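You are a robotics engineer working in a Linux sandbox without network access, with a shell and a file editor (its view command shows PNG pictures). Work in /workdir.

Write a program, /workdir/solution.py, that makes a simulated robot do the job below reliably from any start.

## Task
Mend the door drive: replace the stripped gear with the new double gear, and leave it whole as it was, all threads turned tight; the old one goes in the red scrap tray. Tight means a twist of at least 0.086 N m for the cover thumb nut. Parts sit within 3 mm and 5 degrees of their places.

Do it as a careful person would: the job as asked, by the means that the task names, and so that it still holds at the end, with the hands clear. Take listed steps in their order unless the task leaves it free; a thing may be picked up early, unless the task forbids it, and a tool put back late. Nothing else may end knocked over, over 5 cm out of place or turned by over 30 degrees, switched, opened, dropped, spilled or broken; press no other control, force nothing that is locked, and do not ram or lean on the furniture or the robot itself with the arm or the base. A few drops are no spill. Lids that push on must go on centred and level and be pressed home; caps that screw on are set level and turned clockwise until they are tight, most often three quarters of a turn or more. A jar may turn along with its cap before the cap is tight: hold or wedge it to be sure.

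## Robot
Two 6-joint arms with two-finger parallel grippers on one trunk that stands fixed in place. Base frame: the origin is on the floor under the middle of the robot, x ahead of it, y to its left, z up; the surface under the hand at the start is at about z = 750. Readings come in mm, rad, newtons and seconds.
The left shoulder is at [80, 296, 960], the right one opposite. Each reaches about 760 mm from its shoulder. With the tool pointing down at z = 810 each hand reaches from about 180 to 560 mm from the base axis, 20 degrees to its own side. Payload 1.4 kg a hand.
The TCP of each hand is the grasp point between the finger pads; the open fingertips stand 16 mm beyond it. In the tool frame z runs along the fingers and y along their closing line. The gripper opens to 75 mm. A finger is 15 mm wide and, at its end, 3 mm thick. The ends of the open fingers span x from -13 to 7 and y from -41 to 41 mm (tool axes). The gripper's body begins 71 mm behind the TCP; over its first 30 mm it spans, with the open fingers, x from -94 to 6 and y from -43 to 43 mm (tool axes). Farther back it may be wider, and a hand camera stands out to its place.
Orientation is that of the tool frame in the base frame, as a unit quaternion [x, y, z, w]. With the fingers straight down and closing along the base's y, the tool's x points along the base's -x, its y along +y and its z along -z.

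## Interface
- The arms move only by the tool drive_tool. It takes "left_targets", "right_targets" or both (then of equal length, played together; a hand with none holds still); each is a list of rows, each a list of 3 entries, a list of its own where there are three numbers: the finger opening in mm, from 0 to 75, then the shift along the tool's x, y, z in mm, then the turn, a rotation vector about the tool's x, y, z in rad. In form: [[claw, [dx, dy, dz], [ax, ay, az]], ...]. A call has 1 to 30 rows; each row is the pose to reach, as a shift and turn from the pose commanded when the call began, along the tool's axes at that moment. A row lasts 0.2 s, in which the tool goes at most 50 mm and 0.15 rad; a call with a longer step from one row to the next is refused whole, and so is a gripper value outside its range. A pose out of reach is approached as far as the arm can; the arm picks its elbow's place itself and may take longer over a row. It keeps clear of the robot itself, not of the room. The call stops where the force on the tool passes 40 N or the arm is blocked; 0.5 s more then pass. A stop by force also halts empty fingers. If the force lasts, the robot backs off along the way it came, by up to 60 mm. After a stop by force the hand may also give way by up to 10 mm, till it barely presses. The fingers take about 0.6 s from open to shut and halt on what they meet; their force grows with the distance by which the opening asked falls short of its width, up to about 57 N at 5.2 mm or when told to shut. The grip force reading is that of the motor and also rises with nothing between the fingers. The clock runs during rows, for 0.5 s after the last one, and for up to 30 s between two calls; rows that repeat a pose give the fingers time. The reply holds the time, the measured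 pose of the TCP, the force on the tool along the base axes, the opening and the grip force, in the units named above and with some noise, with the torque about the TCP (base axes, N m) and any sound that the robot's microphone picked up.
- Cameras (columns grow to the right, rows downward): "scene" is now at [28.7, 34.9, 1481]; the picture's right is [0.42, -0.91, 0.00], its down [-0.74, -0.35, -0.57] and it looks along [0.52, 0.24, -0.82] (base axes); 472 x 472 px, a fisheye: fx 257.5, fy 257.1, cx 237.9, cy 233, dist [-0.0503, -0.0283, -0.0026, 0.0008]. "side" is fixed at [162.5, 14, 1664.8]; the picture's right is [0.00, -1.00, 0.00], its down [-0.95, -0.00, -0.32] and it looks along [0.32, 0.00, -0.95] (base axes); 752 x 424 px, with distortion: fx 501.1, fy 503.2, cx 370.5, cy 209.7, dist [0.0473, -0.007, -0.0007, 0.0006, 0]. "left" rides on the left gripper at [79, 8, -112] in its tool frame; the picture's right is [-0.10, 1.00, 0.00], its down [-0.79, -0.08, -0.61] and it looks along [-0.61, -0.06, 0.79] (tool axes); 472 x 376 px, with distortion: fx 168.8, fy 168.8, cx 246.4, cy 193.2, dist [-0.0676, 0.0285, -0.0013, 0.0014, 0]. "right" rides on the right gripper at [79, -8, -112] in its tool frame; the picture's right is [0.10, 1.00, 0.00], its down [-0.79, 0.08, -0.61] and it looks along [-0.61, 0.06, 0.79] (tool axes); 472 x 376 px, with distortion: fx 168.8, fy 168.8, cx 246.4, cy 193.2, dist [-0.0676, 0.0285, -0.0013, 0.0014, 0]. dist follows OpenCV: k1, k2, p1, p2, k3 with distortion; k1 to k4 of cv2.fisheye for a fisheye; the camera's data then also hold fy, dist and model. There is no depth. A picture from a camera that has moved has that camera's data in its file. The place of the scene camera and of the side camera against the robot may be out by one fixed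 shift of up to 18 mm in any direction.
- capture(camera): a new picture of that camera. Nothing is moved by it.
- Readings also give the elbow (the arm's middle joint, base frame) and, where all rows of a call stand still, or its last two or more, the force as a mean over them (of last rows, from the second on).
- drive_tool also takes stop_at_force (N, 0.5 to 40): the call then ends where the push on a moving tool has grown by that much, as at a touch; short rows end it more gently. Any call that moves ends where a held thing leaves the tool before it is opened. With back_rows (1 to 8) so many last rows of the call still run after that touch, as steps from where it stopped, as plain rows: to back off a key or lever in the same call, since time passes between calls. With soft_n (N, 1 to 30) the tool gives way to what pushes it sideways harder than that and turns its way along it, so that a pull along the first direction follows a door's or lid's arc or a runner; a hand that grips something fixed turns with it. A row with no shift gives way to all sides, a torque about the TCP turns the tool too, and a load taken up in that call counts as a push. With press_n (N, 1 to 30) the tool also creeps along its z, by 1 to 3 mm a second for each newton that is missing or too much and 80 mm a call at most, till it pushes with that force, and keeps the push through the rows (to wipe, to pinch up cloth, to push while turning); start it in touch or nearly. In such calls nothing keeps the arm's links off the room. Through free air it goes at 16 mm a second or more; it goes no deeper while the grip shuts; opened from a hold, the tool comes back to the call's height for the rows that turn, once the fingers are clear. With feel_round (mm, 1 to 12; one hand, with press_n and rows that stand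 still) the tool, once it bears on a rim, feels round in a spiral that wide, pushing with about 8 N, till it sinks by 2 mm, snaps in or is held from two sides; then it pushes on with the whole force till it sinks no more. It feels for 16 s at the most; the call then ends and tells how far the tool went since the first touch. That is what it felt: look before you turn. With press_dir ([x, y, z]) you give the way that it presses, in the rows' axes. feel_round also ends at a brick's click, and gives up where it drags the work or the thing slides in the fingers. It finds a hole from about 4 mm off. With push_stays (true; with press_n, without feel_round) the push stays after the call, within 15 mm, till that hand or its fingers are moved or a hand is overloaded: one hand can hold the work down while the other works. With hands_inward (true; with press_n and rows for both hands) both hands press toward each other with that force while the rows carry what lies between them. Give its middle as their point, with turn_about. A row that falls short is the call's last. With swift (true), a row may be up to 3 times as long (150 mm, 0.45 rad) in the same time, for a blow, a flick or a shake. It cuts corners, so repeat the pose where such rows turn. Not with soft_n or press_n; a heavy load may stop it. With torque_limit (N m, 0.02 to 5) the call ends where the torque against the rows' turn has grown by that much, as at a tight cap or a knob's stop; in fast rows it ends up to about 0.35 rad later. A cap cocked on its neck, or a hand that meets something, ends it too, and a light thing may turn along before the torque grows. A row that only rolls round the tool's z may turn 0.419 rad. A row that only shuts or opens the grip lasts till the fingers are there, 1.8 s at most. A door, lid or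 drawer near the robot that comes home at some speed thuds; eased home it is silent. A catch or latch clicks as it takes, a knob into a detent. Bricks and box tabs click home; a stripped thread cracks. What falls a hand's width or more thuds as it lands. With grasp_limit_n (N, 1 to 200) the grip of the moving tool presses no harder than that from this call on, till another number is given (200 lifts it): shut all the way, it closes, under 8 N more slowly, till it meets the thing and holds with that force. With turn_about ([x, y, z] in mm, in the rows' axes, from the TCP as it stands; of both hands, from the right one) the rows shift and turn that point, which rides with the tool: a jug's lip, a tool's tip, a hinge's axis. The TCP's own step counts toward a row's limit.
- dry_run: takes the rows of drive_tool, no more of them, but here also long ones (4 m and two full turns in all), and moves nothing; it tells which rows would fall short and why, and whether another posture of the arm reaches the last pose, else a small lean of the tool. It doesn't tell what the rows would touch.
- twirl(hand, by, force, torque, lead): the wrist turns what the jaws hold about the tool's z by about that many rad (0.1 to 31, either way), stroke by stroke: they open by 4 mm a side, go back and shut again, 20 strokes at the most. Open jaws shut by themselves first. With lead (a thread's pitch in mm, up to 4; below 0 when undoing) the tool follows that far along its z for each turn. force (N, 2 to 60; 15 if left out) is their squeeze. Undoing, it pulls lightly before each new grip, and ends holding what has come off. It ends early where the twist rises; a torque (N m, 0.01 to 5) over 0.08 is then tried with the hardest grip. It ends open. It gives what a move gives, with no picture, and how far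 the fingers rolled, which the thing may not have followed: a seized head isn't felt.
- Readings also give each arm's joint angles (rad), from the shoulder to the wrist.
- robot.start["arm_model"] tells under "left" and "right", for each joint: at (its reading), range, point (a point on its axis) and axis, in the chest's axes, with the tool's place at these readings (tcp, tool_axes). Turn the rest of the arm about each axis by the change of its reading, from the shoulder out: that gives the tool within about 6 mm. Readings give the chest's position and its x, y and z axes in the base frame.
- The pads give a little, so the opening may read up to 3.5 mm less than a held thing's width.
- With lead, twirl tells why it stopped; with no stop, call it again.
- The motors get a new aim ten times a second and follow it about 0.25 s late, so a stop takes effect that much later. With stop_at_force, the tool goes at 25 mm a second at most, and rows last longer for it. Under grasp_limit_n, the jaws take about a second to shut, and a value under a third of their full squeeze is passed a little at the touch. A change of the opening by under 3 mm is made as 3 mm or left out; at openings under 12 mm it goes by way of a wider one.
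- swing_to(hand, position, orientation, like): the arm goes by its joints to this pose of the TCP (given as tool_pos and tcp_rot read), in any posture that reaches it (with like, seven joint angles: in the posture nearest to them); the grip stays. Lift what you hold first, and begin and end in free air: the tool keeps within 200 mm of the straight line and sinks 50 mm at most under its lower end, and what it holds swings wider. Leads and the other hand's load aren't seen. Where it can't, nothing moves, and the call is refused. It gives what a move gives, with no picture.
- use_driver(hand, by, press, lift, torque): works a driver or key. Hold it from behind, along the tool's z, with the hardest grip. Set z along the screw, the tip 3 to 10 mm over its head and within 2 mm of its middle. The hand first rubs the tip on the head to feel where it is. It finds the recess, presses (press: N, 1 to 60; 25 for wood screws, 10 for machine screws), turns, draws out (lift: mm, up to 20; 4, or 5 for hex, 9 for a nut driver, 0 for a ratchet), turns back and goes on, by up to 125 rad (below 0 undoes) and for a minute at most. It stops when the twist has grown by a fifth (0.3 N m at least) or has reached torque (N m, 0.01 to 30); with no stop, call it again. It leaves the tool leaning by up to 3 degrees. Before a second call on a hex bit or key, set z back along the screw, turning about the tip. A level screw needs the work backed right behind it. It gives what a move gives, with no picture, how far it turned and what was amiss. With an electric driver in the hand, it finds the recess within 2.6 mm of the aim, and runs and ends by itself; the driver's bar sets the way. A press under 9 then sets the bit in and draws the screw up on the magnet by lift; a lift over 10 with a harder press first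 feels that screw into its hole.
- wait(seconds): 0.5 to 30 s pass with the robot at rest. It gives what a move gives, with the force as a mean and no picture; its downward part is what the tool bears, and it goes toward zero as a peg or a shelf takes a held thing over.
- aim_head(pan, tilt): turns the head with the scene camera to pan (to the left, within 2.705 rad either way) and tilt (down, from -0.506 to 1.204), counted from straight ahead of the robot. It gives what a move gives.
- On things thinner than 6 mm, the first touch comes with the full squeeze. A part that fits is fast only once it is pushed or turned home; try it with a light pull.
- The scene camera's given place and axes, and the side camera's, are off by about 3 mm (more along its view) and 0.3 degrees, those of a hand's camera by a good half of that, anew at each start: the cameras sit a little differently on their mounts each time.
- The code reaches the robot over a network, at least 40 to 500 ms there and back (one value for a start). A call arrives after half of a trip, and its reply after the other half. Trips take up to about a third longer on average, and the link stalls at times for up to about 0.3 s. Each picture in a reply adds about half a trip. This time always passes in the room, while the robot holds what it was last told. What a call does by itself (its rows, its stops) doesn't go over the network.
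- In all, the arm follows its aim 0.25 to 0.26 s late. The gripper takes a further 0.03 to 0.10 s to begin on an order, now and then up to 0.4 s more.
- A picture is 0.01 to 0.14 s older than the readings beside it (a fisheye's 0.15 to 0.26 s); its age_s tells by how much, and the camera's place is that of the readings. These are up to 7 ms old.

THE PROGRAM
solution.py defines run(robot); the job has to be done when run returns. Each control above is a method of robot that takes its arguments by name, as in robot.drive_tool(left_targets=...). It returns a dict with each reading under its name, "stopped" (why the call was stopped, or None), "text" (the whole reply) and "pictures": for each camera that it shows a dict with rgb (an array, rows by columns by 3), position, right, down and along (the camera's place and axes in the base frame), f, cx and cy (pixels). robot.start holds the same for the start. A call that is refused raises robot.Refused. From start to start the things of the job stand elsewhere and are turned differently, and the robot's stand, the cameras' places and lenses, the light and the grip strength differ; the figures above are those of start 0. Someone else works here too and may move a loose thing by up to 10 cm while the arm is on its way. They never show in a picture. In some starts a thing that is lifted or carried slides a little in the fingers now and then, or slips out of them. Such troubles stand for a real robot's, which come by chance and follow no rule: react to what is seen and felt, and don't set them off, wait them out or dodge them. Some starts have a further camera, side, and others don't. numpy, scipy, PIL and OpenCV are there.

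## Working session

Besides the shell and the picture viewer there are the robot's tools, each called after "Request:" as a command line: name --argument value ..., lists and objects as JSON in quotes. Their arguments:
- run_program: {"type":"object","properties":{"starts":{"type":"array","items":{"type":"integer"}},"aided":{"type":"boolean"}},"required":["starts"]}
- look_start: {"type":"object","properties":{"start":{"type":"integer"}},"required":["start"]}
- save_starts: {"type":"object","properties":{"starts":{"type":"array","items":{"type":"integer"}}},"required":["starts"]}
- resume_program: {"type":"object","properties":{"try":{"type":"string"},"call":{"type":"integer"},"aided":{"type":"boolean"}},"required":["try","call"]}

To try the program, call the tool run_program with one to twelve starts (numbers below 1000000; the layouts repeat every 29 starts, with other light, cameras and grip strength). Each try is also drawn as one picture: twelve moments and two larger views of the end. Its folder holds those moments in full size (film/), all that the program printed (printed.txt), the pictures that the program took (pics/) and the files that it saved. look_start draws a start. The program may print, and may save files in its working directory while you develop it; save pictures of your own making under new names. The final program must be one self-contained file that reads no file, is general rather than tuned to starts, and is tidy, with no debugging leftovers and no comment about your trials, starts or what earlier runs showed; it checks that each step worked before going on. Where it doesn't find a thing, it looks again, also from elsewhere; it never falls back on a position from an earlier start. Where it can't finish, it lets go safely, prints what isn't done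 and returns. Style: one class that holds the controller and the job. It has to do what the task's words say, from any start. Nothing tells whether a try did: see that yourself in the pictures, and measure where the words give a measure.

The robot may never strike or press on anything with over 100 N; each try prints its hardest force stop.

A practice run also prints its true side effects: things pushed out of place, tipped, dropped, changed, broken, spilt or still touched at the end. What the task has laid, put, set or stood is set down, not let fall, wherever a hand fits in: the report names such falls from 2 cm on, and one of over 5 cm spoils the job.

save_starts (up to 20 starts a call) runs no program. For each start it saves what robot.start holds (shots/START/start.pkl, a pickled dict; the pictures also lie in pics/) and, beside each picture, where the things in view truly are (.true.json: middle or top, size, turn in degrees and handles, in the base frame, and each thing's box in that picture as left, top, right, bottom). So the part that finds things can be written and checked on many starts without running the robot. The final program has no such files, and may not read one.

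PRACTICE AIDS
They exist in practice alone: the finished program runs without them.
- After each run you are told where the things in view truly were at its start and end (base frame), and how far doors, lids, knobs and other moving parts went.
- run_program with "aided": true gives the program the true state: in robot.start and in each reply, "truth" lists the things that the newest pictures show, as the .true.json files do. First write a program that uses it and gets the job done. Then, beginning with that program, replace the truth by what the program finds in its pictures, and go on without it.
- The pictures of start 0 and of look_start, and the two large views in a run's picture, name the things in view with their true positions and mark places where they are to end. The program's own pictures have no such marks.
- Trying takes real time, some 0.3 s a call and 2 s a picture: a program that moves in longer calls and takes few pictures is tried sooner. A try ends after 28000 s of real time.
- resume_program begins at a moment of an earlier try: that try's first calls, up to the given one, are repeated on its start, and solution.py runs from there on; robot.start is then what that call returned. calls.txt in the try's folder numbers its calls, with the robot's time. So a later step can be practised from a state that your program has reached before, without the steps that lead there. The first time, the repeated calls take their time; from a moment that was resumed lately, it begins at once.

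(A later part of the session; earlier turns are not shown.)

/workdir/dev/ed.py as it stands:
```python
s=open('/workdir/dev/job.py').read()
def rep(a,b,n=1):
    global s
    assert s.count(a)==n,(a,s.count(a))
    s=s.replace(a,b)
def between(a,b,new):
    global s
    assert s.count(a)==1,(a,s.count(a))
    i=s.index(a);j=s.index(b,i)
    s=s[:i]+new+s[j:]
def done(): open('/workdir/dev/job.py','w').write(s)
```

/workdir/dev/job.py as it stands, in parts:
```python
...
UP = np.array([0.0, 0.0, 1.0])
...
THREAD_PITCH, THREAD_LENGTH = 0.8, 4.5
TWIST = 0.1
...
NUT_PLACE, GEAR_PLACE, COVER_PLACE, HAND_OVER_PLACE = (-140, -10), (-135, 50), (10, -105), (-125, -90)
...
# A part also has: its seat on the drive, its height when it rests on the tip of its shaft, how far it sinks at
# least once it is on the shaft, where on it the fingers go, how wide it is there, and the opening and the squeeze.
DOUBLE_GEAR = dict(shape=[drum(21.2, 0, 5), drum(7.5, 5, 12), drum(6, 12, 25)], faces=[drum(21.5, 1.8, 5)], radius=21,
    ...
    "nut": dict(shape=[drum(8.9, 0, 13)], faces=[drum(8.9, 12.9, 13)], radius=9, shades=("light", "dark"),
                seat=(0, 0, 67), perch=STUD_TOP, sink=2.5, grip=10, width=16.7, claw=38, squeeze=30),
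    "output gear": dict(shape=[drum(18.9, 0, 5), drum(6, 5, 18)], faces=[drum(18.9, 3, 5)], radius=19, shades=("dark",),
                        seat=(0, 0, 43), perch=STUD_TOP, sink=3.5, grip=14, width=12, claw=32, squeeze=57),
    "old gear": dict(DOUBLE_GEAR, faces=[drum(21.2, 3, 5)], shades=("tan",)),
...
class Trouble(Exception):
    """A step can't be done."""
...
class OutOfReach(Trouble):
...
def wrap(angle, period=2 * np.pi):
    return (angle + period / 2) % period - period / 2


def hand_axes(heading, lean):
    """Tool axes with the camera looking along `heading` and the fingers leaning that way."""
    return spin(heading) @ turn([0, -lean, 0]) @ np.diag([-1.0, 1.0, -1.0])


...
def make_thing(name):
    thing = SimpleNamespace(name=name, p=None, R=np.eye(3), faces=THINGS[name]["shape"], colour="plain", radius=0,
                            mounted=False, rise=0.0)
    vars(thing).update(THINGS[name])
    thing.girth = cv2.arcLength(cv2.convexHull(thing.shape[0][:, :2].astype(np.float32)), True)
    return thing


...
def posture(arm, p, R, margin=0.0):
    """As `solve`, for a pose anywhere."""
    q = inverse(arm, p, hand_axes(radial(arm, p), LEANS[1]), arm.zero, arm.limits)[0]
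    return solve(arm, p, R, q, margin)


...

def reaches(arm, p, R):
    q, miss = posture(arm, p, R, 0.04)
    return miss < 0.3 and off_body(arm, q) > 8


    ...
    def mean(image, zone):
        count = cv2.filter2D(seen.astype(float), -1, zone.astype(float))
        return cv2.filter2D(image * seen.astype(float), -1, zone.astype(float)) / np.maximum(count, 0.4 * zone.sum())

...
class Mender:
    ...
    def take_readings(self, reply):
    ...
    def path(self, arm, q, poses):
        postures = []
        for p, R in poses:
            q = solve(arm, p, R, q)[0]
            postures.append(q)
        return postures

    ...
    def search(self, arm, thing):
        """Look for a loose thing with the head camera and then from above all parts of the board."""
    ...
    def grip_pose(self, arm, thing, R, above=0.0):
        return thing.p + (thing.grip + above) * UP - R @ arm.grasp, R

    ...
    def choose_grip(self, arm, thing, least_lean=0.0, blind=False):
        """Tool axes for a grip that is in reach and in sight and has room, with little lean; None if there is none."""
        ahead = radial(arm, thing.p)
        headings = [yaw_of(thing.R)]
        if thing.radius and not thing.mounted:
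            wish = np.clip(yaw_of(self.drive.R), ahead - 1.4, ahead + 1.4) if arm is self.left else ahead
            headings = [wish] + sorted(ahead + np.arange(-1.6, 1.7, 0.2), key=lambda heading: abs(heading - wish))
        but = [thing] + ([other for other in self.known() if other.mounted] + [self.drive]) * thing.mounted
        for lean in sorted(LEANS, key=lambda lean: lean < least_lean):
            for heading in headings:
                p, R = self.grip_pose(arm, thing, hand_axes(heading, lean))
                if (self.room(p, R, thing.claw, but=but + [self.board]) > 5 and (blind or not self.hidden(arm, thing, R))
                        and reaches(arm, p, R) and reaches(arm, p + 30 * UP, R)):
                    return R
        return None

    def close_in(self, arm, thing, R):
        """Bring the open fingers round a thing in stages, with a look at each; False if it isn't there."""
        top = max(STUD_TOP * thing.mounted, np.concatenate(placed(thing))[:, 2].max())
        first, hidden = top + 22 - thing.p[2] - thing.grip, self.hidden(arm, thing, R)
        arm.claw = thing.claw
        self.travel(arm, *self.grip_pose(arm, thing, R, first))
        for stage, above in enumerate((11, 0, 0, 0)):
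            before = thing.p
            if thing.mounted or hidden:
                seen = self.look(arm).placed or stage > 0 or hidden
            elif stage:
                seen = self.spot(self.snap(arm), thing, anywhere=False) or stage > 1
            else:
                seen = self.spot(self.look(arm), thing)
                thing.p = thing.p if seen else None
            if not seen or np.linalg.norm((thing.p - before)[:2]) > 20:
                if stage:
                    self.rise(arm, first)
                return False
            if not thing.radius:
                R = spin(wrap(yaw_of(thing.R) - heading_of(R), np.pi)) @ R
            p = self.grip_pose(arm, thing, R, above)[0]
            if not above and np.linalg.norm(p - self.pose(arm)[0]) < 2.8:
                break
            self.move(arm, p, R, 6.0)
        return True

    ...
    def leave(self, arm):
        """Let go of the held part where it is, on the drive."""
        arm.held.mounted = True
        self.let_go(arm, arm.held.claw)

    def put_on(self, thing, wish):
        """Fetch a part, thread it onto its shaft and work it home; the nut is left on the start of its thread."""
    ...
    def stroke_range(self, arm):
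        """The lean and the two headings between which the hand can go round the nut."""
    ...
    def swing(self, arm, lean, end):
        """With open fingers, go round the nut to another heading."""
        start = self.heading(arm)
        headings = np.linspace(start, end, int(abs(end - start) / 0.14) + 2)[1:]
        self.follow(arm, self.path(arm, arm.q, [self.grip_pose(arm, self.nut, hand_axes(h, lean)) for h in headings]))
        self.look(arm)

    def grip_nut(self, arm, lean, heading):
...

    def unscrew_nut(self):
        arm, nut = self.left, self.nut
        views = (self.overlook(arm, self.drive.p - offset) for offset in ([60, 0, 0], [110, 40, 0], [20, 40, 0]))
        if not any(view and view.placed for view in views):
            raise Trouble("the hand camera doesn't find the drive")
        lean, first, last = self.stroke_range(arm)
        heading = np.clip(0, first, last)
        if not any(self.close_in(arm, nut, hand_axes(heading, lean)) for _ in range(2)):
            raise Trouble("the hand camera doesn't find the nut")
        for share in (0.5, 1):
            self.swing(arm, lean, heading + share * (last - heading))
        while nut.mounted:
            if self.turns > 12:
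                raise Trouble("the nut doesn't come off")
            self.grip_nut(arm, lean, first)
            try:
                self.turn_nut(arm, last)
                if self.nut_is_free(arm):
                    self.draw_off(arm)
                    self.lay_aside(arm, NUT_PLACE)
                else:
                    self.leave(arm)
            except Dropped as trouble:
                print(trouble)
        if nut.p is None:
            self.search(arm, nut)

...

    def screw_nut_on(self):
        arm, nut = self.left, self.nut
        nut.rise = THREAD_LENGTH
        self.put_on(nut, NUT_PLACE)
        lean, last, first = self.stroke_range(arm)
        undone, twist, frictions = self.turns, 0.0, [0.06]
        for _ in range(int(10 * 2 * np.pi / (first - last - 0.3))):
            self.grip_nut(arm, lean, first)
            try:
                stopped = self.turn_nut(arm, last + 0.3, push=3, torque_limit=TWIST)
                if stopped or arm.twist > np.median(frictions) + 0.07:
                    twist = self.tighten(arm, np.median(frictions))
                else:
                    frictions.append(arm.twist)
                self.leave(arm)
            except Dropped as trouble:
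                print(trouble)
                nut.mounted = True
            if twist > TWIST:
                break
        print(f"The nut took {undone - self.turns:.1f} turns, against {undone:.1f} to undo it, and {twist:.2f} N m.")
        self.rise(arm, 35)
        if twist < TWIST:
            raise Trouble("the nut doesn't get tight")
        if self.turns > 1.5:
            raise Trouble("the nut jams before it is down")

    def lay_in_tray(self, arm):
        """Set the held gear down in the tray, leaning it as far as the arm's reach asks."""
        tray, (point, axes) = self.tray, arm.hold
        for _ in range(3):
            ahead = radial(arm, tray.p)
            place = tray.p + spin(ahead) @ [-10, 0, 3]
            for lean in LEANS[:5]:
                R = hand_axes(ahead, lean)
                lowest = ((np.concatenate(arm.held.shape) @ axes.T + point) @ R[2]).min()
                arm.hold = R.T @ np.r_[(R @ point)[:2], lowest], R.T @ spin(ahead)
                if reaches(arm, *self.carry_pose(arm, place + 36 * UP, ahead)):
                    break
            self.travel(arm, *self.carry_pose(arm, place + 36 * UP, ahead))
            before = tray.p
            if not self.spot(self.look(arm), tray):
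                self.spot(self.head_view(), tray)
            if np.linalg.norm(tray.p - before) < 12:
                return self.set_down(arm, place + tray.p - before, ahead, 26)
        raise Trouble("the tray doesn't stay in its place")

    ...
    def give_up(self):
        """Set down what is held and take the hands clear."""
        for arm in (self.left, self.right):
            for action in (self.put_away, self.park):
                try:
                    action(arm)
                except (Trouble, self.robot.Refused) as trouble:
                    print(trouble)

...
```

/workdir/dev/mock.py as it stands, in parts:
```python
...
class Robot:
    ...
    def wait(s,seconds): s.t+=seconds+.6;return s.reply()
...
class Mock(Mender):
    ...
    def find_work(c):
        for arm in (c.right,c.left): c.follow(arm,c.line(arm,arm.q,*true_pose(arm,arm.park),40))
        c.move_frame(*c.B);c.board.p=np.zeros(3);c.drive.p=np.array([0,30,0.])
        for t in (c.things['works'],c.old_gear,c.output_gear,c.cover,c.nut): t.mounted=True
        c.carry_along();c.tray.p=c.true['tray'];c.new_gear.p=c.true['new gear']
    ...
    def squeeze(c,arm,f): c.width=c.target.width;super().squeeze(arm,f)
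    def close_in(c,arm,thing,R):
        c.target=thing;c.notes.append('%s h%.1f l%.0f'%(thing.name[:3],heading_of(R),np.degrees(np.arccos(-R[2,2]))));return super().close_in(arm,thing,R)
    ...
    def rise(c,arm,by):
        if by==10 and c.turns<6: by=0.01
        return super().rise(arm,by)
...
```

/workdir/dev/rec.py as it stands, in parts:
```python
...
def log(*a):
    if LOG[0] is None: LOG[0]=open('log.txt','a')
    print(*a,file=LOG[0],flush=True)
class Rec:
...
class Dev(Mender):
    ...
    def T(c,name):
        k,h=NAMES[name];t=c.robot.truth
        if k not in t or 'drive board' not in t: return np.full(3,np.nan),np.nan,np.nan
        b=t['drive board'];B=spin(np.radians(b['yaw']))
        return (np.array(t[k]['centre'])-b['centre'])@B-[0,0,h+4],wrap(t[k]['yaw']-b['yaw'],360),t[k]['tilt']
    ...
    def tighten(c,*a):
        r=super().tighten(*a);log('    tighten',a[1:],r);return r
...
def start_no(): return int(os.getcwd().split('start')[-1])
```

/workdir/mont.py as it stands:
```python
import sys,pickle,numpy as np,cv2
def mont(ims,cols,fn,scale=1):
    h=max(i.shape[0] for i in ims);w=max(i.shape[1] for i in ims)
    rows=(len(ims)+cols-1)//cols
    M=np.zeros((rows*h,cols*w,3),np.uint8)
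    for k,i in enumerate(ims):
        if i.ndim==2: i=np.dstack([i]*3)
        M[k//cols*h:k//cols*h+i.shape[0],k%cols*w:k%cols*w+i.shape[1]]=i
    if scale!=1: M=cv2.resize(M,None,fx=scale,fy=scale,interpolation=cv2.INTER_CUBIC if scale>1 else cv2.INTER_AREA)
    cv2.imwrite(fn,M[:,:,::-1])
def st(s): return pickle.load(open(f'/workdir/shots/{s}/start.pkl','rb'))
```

```bash
cd /workdir/dev && cat > p2.py <<'E'
from ed import *
between('''    def screw_nut_on(self):''','''    def lay_in_tray(self, arm):''','''    def run_nut_down(self, arm):
        """Turn the nut down, stroke by stroke, until two grips in a row find it tight; gives the twist."""
        lean, last, first = self.stroke_range(arm)
        twists, frictions = [0.0], [0.06]
        while min(twists[-2:]) < TWIST and self.turns > -4 and len(twists) < 60:
            self.grip_nut(arm, lean, first)
            friction, limit = np.median(frictions), TWIST if self.turns < 1.2 else 2.5 * TWIST
            try:
                if (twists[-1] > TWIST or self.turn_nut(arm, last + 0.3, push=3, torque_limit=limit)
                        or arm.twist > friction + 0.7 * limit):
                    twists.append(self.tighten(arm, friction))
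                else:
                    twists.append(0.0)
                    frictions.append(arm.twist)
                self.leave(arm)
            except Dropped as trouble:
                print(trouble)
                twists.append(0.0)
                self.nut.mounted = True
        self.rise(arm, 35)
        return min(twists[-2:])

    def screw_nut_on(self):
        undone, self.nut.rise = self.turns, THREAD_LENGTH
        self.put_on(self.nut, NUT_PLACE)
        twist = self.run_nut_down(self.left)
        print(f"The nut took {undone - self.turns:.1f} turns, against {undone:.1f} to undo it, and {twist:.2f} N m.")
        if twist < TWIST:
            raise Trouble("the nut doesn't get tight")
        if self.turns > 1.5:
            raise Trouble("the nut jams before it is down")

''')
rep('''    def unscrew_nut(self):
        arm, nut = self.left, self.nut
        views =''','''    def approach_nut(self, arm):
        """Bring the open fingers round the nut; gives the lean and the headings for the strokes."""
        views =''')
rep('''        if not any(self.close_in(arm, nut, hand_axes(heading, lean)) for _ in range(2)):''','''        if not any(self.close_in(arm, self.nut, hand_axes(heading, lean)) for _ in range(2)):''')
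rep('''            self.swing(arm, lean, heading + share * (last - heading))
        while nut.mounted:''','''            self.swing(arm, lean, heading + share * (last - heading))
        return lean, first, last

    def unscrew_nut(self):
        arm, nut = self.left, self.nut
        lean, first, last = self.approach_nut(arm)
        while nut.mounted:''')
# deeper grips on short loose parts
rep('''                            mounted=False, rise=0.0)''','''                            dip=0.0, mounted=False, rise=0.0)''')
rep('''sink=2.5, grip=10, width=16.7''','''sink=2.5, grip=10, dip=1.5, width=16.7''')
rep('''sink=3.5, grip=14, width=12''','''sink=3.5, grip=14, dip=1.5, width=12''')
rep('''# least once it is on the shaft, where on it the fingers go, how wide it is there, and the opening and the squeeze.''',
'''# least once it is on the shaft, where on it the fingers go, how much deeper when it lies loose, how wide it is there,
# and the opening and the squeeze.''')
rep('''            p = self.grip_pose(arm, thing, R, above)[0]
''','''            p = self.grip_pose(arm, thing, R, above - thing.dip * (not thing.mounted))[0]
''')
# elbow margin
rep('''def reaches(arm, p, R):
    q, miss = posture(arm, p, R, 0.04)
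''','''def reaches(arm, p, R, margin=0.04):
    q, miss = posture(arm, p, R, margin)
''')
rep('''                        and reaches(arm, p, R) and reaches(arm, p + 30 * UP, R)):''','''                        and all(reaches(arm, p + z * UP, R, 0.04 if thing.mounted else 0.15) for z in (0, 30))):''')
rep('''            except (Trouble, self.robot.Refused) as trouble:
                print(f"Stopped: {trouble}.")''','''            except Exception as trouble:
                print(f"Stopped: {trouble}.")''')
rep('''                except (Trouble, self.robot.Refused) as trouble:
                    print(trouble)''','''                except Exception as trouble:
                    print(trouble)''')
done()
E
python p2.py && cat > /workdir/solution.py <<'E'
import sys;sys.path.insert(0,'/workdir/dev')
from rec import *
class P(Dev):
    def yaw(c):
        c.robot.capture(camera='left');return 'nut %.0f drive %.0f'%(wrap(c.T('nut')[1]-c.T('drive')[1],360),c.T('drive')[1])
    def turn_nut(c,arm,b,*x,**k):
        r=super().turn_nut(arm,b,*x,**k);log('      YAW',c.yaw());return r
def run(robot):
    c=P(Rec(robot));c.target='nut';c.find_work();arm=c.left
    lean,first,last=c.approach_nut(arm)
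    c.grip_nut(arm,lean,first);log('ORIG',c.yaw())
    c.turn_nut(arm,first+{6:2.0,51:1.2,20:2.8}[start_no()]);c.leave(arm)
    c.rise=lambda *a:None
    log('RESULT',c.run_nut_down(arm))
    for heading in (first+2.2,last):
        c.grip_nut(arm,lean,heading)
        for i in range(11):
            c.turn_nut(arm,c.heading(arm)-(0.08 if heading<last else 0.13),push=1,step=0.03,grasp_limit_n=57)
            r=[arm.twist]
            for _ in range(3):
                c.take_readings(c.robot.wait(seconds=0.5));r.append(arm.twist)
            log('      MEAN %.3f'%np.mean(r))
        c.leave(arm)
E
timeout 600 python mock.py 16 18 17 2>&1 | tail -20
```

```text
16 t 747 calls 271 cpu 13 new [  2. 117.] nut h-0.0 l12 @-141,23 cov h-0.0 l12 @8,-79 out h-0.0 l12 @-141,83 old h-0.0 l12 @131,-65 new h0.6 l26 @-219,75 new h0.2 l12 out h0.0 l12 cov h-0.0 l12 nut h0.0 l12 old h2.2 l19 @209,53
    room {('take off the nut', 'old gear'): 1.9, ('take out the outpu', 'old gear'): 0.0, ('fit the output gea', 'new gear'): 0.0, ('put the stripped g', 'tray'): 0.0}
18 t 721 calls 258 cpu 12 new [  0.7 120.9] nut h-0.0 l12 @-141,23 cov h-0.0 l12 @8,-79 out h-0.0 l12 @-141,83 old h-0.0 l12 @-129,-65 new h-0.0 l12 out h-0.0 l12 cov h-0.0 l12 nut h-0.0 l12 old h1.8 l19 @202,53
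    room {('take off the nut', 'old gear'): 2.6, ('take out the outpu', 'old gear'): 3.0, ('fit the new gear', 'leaflet'): 6.0, ('fit the output gea', 'new gear'): 0.0, ('put the stripped g', 'tray'): 0.0}
17 t 764 calls 274 cpu 17 new [-176.1  -24.7] nut h-0.0 l12 @-131,33 cov h-0.0 l12 @8,-79 out h-0.0 l12 @129,-57 old h-0.0 l12 @-129,75 new h0.4 l0 @-199,45 new h-0.8 l12 out h-0.0 l12 cov h-0.0 l12 nut h-1.0 l12 old h1.9 l19 @202,52
    room {('take off the nut', 'old gear'): 4.1, ('take off the cover', 'old gear'): 5.2, ('take out the outpu', 'old gear'): 0.0, ('fit the output gea', 'new gear'): 0.0, ('screw the nut tigh', 'old gear'): 3.5, ('put the stripped g', 'tray'): 0.0}
```

Request:
run_program --starts '[6,51,20]' --aided true

```text
start 6: the program ran to its end; ended at 351 s after 307 calls; force stops 0; side effects: gt cover is still touched; picture: runs/020_start6/film.png
truly, at the start (base frame, mm): double gear middle [329.0, 267.0, 770.0], turned 140.0 degrees; drive cover middle [477.0, 110.0, 808.0], turned -45.0 degrees; cover thumb nut middle [477.0, 110.0, 831.0], turned -45.0 degrees; red scrap tray top [645.0, -12.0, 762.0], turned -45.0 degrees; door drive middle [477.0, 110.0, 796.0], turned -45.0 degrees; drive board middle [456.0, 89.0, 754.0], turned -45.0 degrees; drive leaflet middle [650.0, 255.0, 886.0], turned -45.0 degrees; polish tin lid middle [385.0, 534.0, 766.0], turned -45.0 degrees; tester switch middle [256.0, 545.0, 777.0], slid to 0.0 (shut 0.0, open 12.0); polish tin middle [385.0, 534.0, 759.0], turned -45.0 degrees; lamp tester middle [257.0, 569.0, 764.0], turned -45.0 degrees; battery lid middle [236.0, 580.0, 773.0], turned to -0.0 degrees (shut 0.0, open 115.0); scrap tray middle [645.0, -12.0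, 767.0], turned -45.0 degrees
truly, at the end (base frame, mm): double gear middle [329.0, 267.0, 770.0], turned 140.0 degrees; drive cover middle [476.0, 112.0, 808.0], turned -48.0 degrees; cover thumb nut middle [477.0, 112.0, 831.0], turned 166.0 degrees; red scrap tray top [645.0, -12.0, 762.0], turned -45.0 degrees; door drive middle [477.0, 112.0, 796.0], turned -48.0 degrees; drive board middle [456.0, 89.0, 754.0], turned -45.0 degrees; drive leaflet middle [650.0, 255.0, 886.0], turned -45.0 degrees; scrap tray middle [645.0, -12.0, 767.0], turned -45.0 degrees; craft mat middle [742.0, 318.0, 751.0], turned -45.0 degrees; number pad middle [457.0, 227.0, 438.0], turned -49.0 degrees; circuit board middle [892.0, 119.0, 755.0], turned -53.0 degrees; large console middle [579.0, 219.0, 467.0], turned -45.0 degrees; polish tin lid middle [385.0, 534.0, 766.0], turned -45.0 degrees; arm rest middle [402.0, 282.0, 439.0], turned -43.0 degrees; console board middle [576.0, 216.0, 435.0], turned -45.0 degrees; board plug middle [912.0, 144.0, 756.0], turned -45.0 degrees
truly, parts that move: tester switch slides from 0 (shut) to 12 (open) mm: 0 at the start, 0 to 0 on the way, 0 at the end; battery lid turns from 0 (shut) to 115 (open) degrees: -0 at the start, -0 to -0 on the way, -0 at the end; turntable key slides from 0 (shut) to 2 (open) mm: -0 at the start, -0 to -0 on the way, -0 at the end; turntable plate turns from 0 (shut) to 360 (open) degrees: 0 at the start, 0 to 0 on the way, 0 at the end

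start 51: the program ran to its end; ended at 215 s after 201 calls; force stops 0; side effects: none; picture: runs/020_start51/film.png
truly, at the start (base frame, mm): double gear middle [431.0, 218.0, 770.0], turned 25.0 degrees; drive cover middle [415.0, -10.0, 808.0], turned -90.0 degrees; cover thumb nut middle [415.0, -10.0, 831.0], turned -90.0 degrees; red scrap tray top [447.0, -215.0, 762.0], turned -90.0 degrees; scrap tray middle [447.0, -215.0, 767.0], turned -90.0 degrees; door drive middle [415.0, -10.0, 796.0], turned -90.0 degrees; drive board middle [385.0, -10.0, 754.0], turned -90.0 degrees; drive leaflet middle [640.0, -30.0, 886.0], turned -90.0 degrees
truly, at the end (base frame, mm): double gear middle [431.0, 218.0, 770.0], turned 25.0 degrees; drive cover middle [414.0, -8.0, 808.0], turned -93.0 degrees; cover thumb nut middle [414.0, -9.0, 831.0], turned -138.0 degrees; red scrap tray top [447.0, -215.0, 762.0], turned -90.0 degrees; door drive middle [414.0, -9.0, 796.0], turned -94.0 degrees; drive board middle [385.0, -10.0, 754.0], turned -90.0 degrees; drive leaflet middle [640.0, -30.0, 886.0], turned -90.0 degrees; scrap tray middle [447.0, -215.0, 767.0], turned -90.0 degrees; craft mat middle [750.0, -50.0, 751.0], turned -90.0 degrees; console screw bag middle [776.0, 187.0, 755.0]; polish tin lid middle [650.0, 355.0, 766.0], turned -90.0 degrees; polish tin middle [650.0, 355.0, 759.0], turned -90.0 degrees; ribbed cover middle [733.0, -310.0, 757.0], turned -113.0 degrees
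truly, parts that move: tester switch slides from 0 (shut) to 12 (open) mm: 0 at the start, 0 to 0 on the way, 0 at the end; battery lid turns from 0 (shut) to 115 (open) degrees: -0 at the start, -0 to -0 on the way, -0 at the end

start 20: the program ran to its end; ended at 318 s after 254 calls; force stops 0; side effects: none; picture: runs/020_start20/film.png
truly, at the start (base frame, mm): double gear middle [204.0, 183.0, 770.0], turned 73.0 degrees; drive cover middle [371.0, 74.0, 808.0], turned -45.0 degrees; cover thumb nut middle [371.0, 74.0, 831.0], turned -45.0 degrees; red scrap tray top [539.0, -48.0, 762.0], turned -45.0 degrees; door drive middle [371.0, 74.0, 796.0], turned -45.0 degrees; drive board middle [350.0, 53.0, 754.0], turned -45.0 degrees; drive leaflet middle [544.0, 219.0, 886.0], turned -45.0 degrees; scrap tray middle [539.0, -48.0, 767.0], turned -45.0 degrees; polish tin lid middle [279.0, 499.0, 766.0], turned -45.0 degrees; polish tin middle [279.0, 499.0, 759.0], turned -45.0 degrees; console screw bag middle [487.0, 469.0, 755.0]; lamp tester middle [151.0, 533.0, 764.0], turned -45.0 degrees; craft mat middle [636.0, 283.0, 751.0], turned -45.0 degrees; battery lid middle [130.0, 545.0, 773.0], turned to -0.0 degrees (shut 0.0, open 115.0)
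truly, at the end (base frame, mm): double gear middle [204.0, 183.0, 770.0], turned 73.0 degrees; drive cover middle [371.0, 76.0, 808.0], turned -48.0 degrees; cover thumb nut middle [371.0, 75.0, 831.0], turned -144.0 degrees; red scrap tray top [539.0, -48.0, 762.0], turned -45.0 degrees; door drive middle [371.0, 75.0, 796.0], turned -48.0 degrees; drive board middle [350.0, 54.0, 754.0], turned -45.0 degrees; drive leaflet middle [544.0, 219.0, 886.0], turned -45.0 degrees; scrap tray middle [539.0, -48.0, 767.0], turned -45.0 degrees; craft mat middle [636.0, 283.0, 751.0], turned -45.0 degrees; large console middle [473.0, 183.0, 467.0], turned -45.0 degrees; console board middle [470.0, 180.0, 435.0], turned -45.0 degrees
truly, parts that move: battery lid turns from 0 (shut) to 115 (open) degrees: -0 at the start, -0 to -0 on the way, -0 at the end; turntable key slides from 0 (shut) to 2 (open) mm: -0 at the start, -0 to -0 on the way, -0 at the end; turntable plate turns from 0 (shut) to 360 (open) degrees: 0 at the start, 0 to 0 on the way, 0 at the end; bit case lid turns from 0 (shut) to 125 (open) degrees: -0 at the start, -0 to -0 on the way, -0 at the end; tweezer leg turns from 0 (shut) to 2 (open) degrees: -0 at the start, -0 to -0 on the way, -0 at the end
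```

```bash
cd /workdir/runs && python - <<'E'
import re
for s in (6,51,20):
    out=[];cur=''
    for l in open(f'020_start{s}/log.txt'):
        m=re.search(r'turn (\S+)>(\S+) got (\S+) tw (\S+) lag \[(.*?)\]',l)
        if m: cur='%.0f>%.0f t%s l%s'%((float(m[2])-float(m[1]))*57.3,(float(m[3])-float(m[1]))*57.3,m[4][:5],m[5].split()[-1].split('.')[0])
        elif 'YAW' in l: w=l.split();out.append(f'[{cur} N{w[2]} D{w[4]}')
        elif 'MEAN' in l: out[-1]+=' m'+l.split()[1][:4]
        elif 'grasp G' in l: out.append('\nGRIP')
        elif 'tighten' in l or 'RESULT' in l or 'ORIG' in l: out.append(l.split()[0]+'='+l.split()[-1][:5]+(' '+l.split()[2] if 'ORIG' in l else ''))
        elif 'STOP' in l: out.append('STOP')
        elif 'TEXT' in l: out.append(l.strip())
    print('##',s,' '.join(out))
E
```

```text
## 6 
GRIP ORIG=0 0 [115>115 t-0.04 l8 N114 D0 
GRIP STOP [-201>-45 t-0.03 l0 N71 D0 [-5>-4 t-0.05 l-20 N67 D0 [-5>-3 t0.013 l-25 N63 D0 [-5>-4 t0.055 l-19 N59 D0 [-5>-4 t0.019 l-23 N56 D0 tighten=-0.04 
GRIP STOP [-201>-80 t-0.07 l0 N-23 D0 [-5>-3 t0.132 l-29 N-26 D0 [-5>-3 t0.051 l-29 N-29 D0 [-5>-3 t0.106 l-33 N-33 D0 [-5>-3 t0.120 l-30 N-36 D0 tighten=0.051 
GRIP STOP [-202>-4 t-0.11 l0 N-30 D0 [-5>-3 t0.136 l-24 N-33 D0 [-5>-3 t0.163 l-38 N-36 D0 [-5>-3 t0.186 l-37 N-38 D0 [-5>-3 t0.108 l-29 N-40 D0 tighten=0.030 
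GRIP STOP [-201>-51 t0.008 l0 N-66 D0 [-5>-3 t0.157 l-39 N-68 D0 [-5>-3 t0.143 l-42 N-71 D0 [-5>-3 t0.148 l-38 N-74 D0 [-5>-3 t0.173 l-40 N-77 D0 tighten=0.058 
GRIP STOP [-201>-3 t-0.07 l0 N-81 D0 [-5>-2 t0.243 l-41 N-83 D0 tighten=0.152 
GRIP [-5>-3 t0.248 l-35 N-86 D0 [-5>-3 t0.239 l-33 N-90 D0 tighten=0.126 RESULT=0.126 
GRIP [-5>-2 t0.211 l-39 N-92 D0 m0.16 [-5>-3 t0.241 l-38 N-95 D-1 m0.21 [-5>-2 t0.210 l-41 N-97 D-1 m0.20 [-5>-3 t0.173 l-41 N-101 D-1 m0.17 [-5>-2 t0.248 l-43 N-103 D-1 m0.20 [-5>-3 t0.188 l-41 N-106 D-1 m0.18 [-5>-3 t0.222 l-43 N-109 D-1 m0.20 [-5>-3 t0.206 l-40 N-111 D-1 m0.19 [-5>-2 t0.222 l-44 N-113 D-1 m0.19 [-5>-2 t0.160 l-40 N-114 D-1 m0.19 [-5>-2 t0.169 l-38 N-115 D-1 m0.16 
GRIP [-7>-5 t0.405 l-52 N-115 D-1 m0.35 [-7>-5 t0.224 l-40 N-116 D-1 m0.15 [-7>-6 t0.291 l-43 N-120 D-1 m0.20 [-7>-6 t0.209 l-39 N-125 D-1 m0.16 [-7>-6 t0.133 l-30 N-126 D-2 m0.09 [-7>-6 t0.090 l-36 N-126 D-3 m0.06 [-7>-6 t0.197 l-37 N-126 D-3 m0.14 [-7>-5 t0.296 l-46 N-129 D-3 m0.23 [-7>-5 t0.235 l-45 N-135 D-3 m0.20 [-7>-5 t0.314 l-48 N-140 D-3 m0.24 [-7>-5 t0.307 l-53 N-145 D-3 m0.23
## 51 
GRIP ORIG=0 0 [69>69 t-0.06 l10 N68 D0 
GRIP STOP [-200>-68 t-0.04 l0 N2 D0 [-5>-4 t0.031 l-20 N-2 D0 [-5>-5 t0.066 l-19 N-6 D0 [-5>-3 t0.057 l-23 N-10 D0 [-5>-4 t0.003 l-17 N-14 D0 tighten=-0.02 
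GRIP STOP [-200>-1 t-0.04 l0 N-14 D0 [-5>-3 t0.317 l-35 N-16 D0 tighten=0.200 
GRIP [-5>-2 t0.389 l-45 N-19 D0 tighten=0.264 RESULT=0.200 
GRIP [-5>-3 t0.135 l-33 N-19 D0 m0.15 [-5>-3 t0.104 l-22 N-20 D0 m0.11 [-5>-3 t0.165 l-24 N-20 D0 m0.10 [-5>-2 t0.256 l-37 N-20 D0 m0.21 [-5>-3 t0.320 l-40 N-22 D0 m0.27 [-5>-2 t0.333 l-48 N-24 D0 m0.31 [-5>-2 t0.370 l-48 N-27 D0 m0.31 [-5>-2 t0.405 l-51 N-29 D0 m0.32 [-5>-2 t0.393 l-47 N-30 D-1 m0.32 [-5>-2 t0.430 l-56 N-32 D-1 m0.34 [-5>-2 t0.388 l-47 N-34 D-2 m0.33 
GRIP [-7>-6 t0.170 l-24 N-35 D-2 m0.12 [-7>-6 t0.148 l-24 N-35 D-2 m0.15 [-7>-5 t0.375 l-53 N-35 D-2 m0.32 [-7>-5 t0.486 l-55 N-39 D-2 m0.37 [-7>-4 t0.464 l-59 N-41 D-2 m0.39 [-7>-5 t0.389 l-48 N-41 D-3 m0.35 [-7>-5 t0.334 l-46 N-42 D-3 m0.31 [-7>-6 t0.298 l-30 N-43 D-3 m0.25 [-7>-6 t0.128 l-20 N-43 D-3 m0.10 [-7>-6 t0.227 l-33 N-43 D-3 m0.21 [-7>-5 t0.400 l-57 N-44 D-3 m0.35
## 20 
GRIP ORIG=0 0 [161>161 t-0.01 l6 N163 D0 
GRIP STOP [-201>-55 t-0.07 l0 N99 D0 [-5>-4 t-0.02 l-22 N95 D0 [-5>-4 t-0.00 l-19 N91 D0 [-5>-3 t0.045 l-25 N87 D0 [-5>-3 t0.104 l-24 N84 D0 tighten=-0.02 
GRIP STOP [-201>-116 t-0.11 l0 N-34 D0 [-5>-3 t0.147 l-31 N-37 D0 [-5>-3 t0.163 l-27 N-41 D0 [-5>-3 t0.158 l-29 N-44 D0 [-5>-3 t0.126 l-32 N-48 D0 tighten=0.068 
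GRIP STOP [-201>-3 t-0.05 l0 N-48 D0 [-5>-3 t0.181 l-34 N-50 D0 [-5>-3 t0.195 l-33 N-54 D0 [-5>-3 t0.171 l-30 N-57 D0 tighten=0.114 
GRIP [-5>-1 t0.512 l-64 N-57 D-1 tighten=0.338 RESULT=0.114 
GRIP [-5>-3 t0.161 l-39 N-57 D-1 m0.15 [-5>-3 t0.126 l-31 N-58 D-1 m0.08 [-5>-3 t0.133 l-35 N-58 D-1 m0.11 [-5>-2 t0.239 l-41 N-58 D-1 m0.23 [-5>-2 t0.354 l-57 N-58 D-1 m0.30 [-5>-3 t0.183 l-42 N-61 D-1 m0.16 [-5>-3 t0.202 l-37 N-64 D-1 m0.16 [-5>-3 t0.164 l-33 N-67 D-1 m0.13 [-5>-3 t0.197 l-40 N-71 D-1 m0.14 [-5>-3 t0.204 l-39 N-74 D-1 m0.13 [-5>-3 t0.232 l-38 N-77 D-1 m0.17 
GRIP [-7>-6 t0.100 l-33 N-77 D-1 m0.11 [-7>-6 t0.183 l-39 N-77 D-1 m0.13 [-7>-5 t0.343 l-55 N-77 D-1 m0.33 [-7>-4 t0.417 l-69 N-78 D-1 m0.35 [-7>-4 t0.502 l-69 N-79 D-1 m0.41 [-7>-5 t0.393 l-59 N-81 D-1 m0.35 [-7>-5 t0.328 l-54 N-80 D-2 m0.29 [-7>-5 t0.239 l-45 N-81 D-2 m0.23 [-7>-5 t0.139 l-43 N-86 D-2 m0.09 [-7>-5 t0.143 l-46 N-91 D-2 m0.08 [-7>-5 t0.162 l-43 N-96 D-3 m0.12
```

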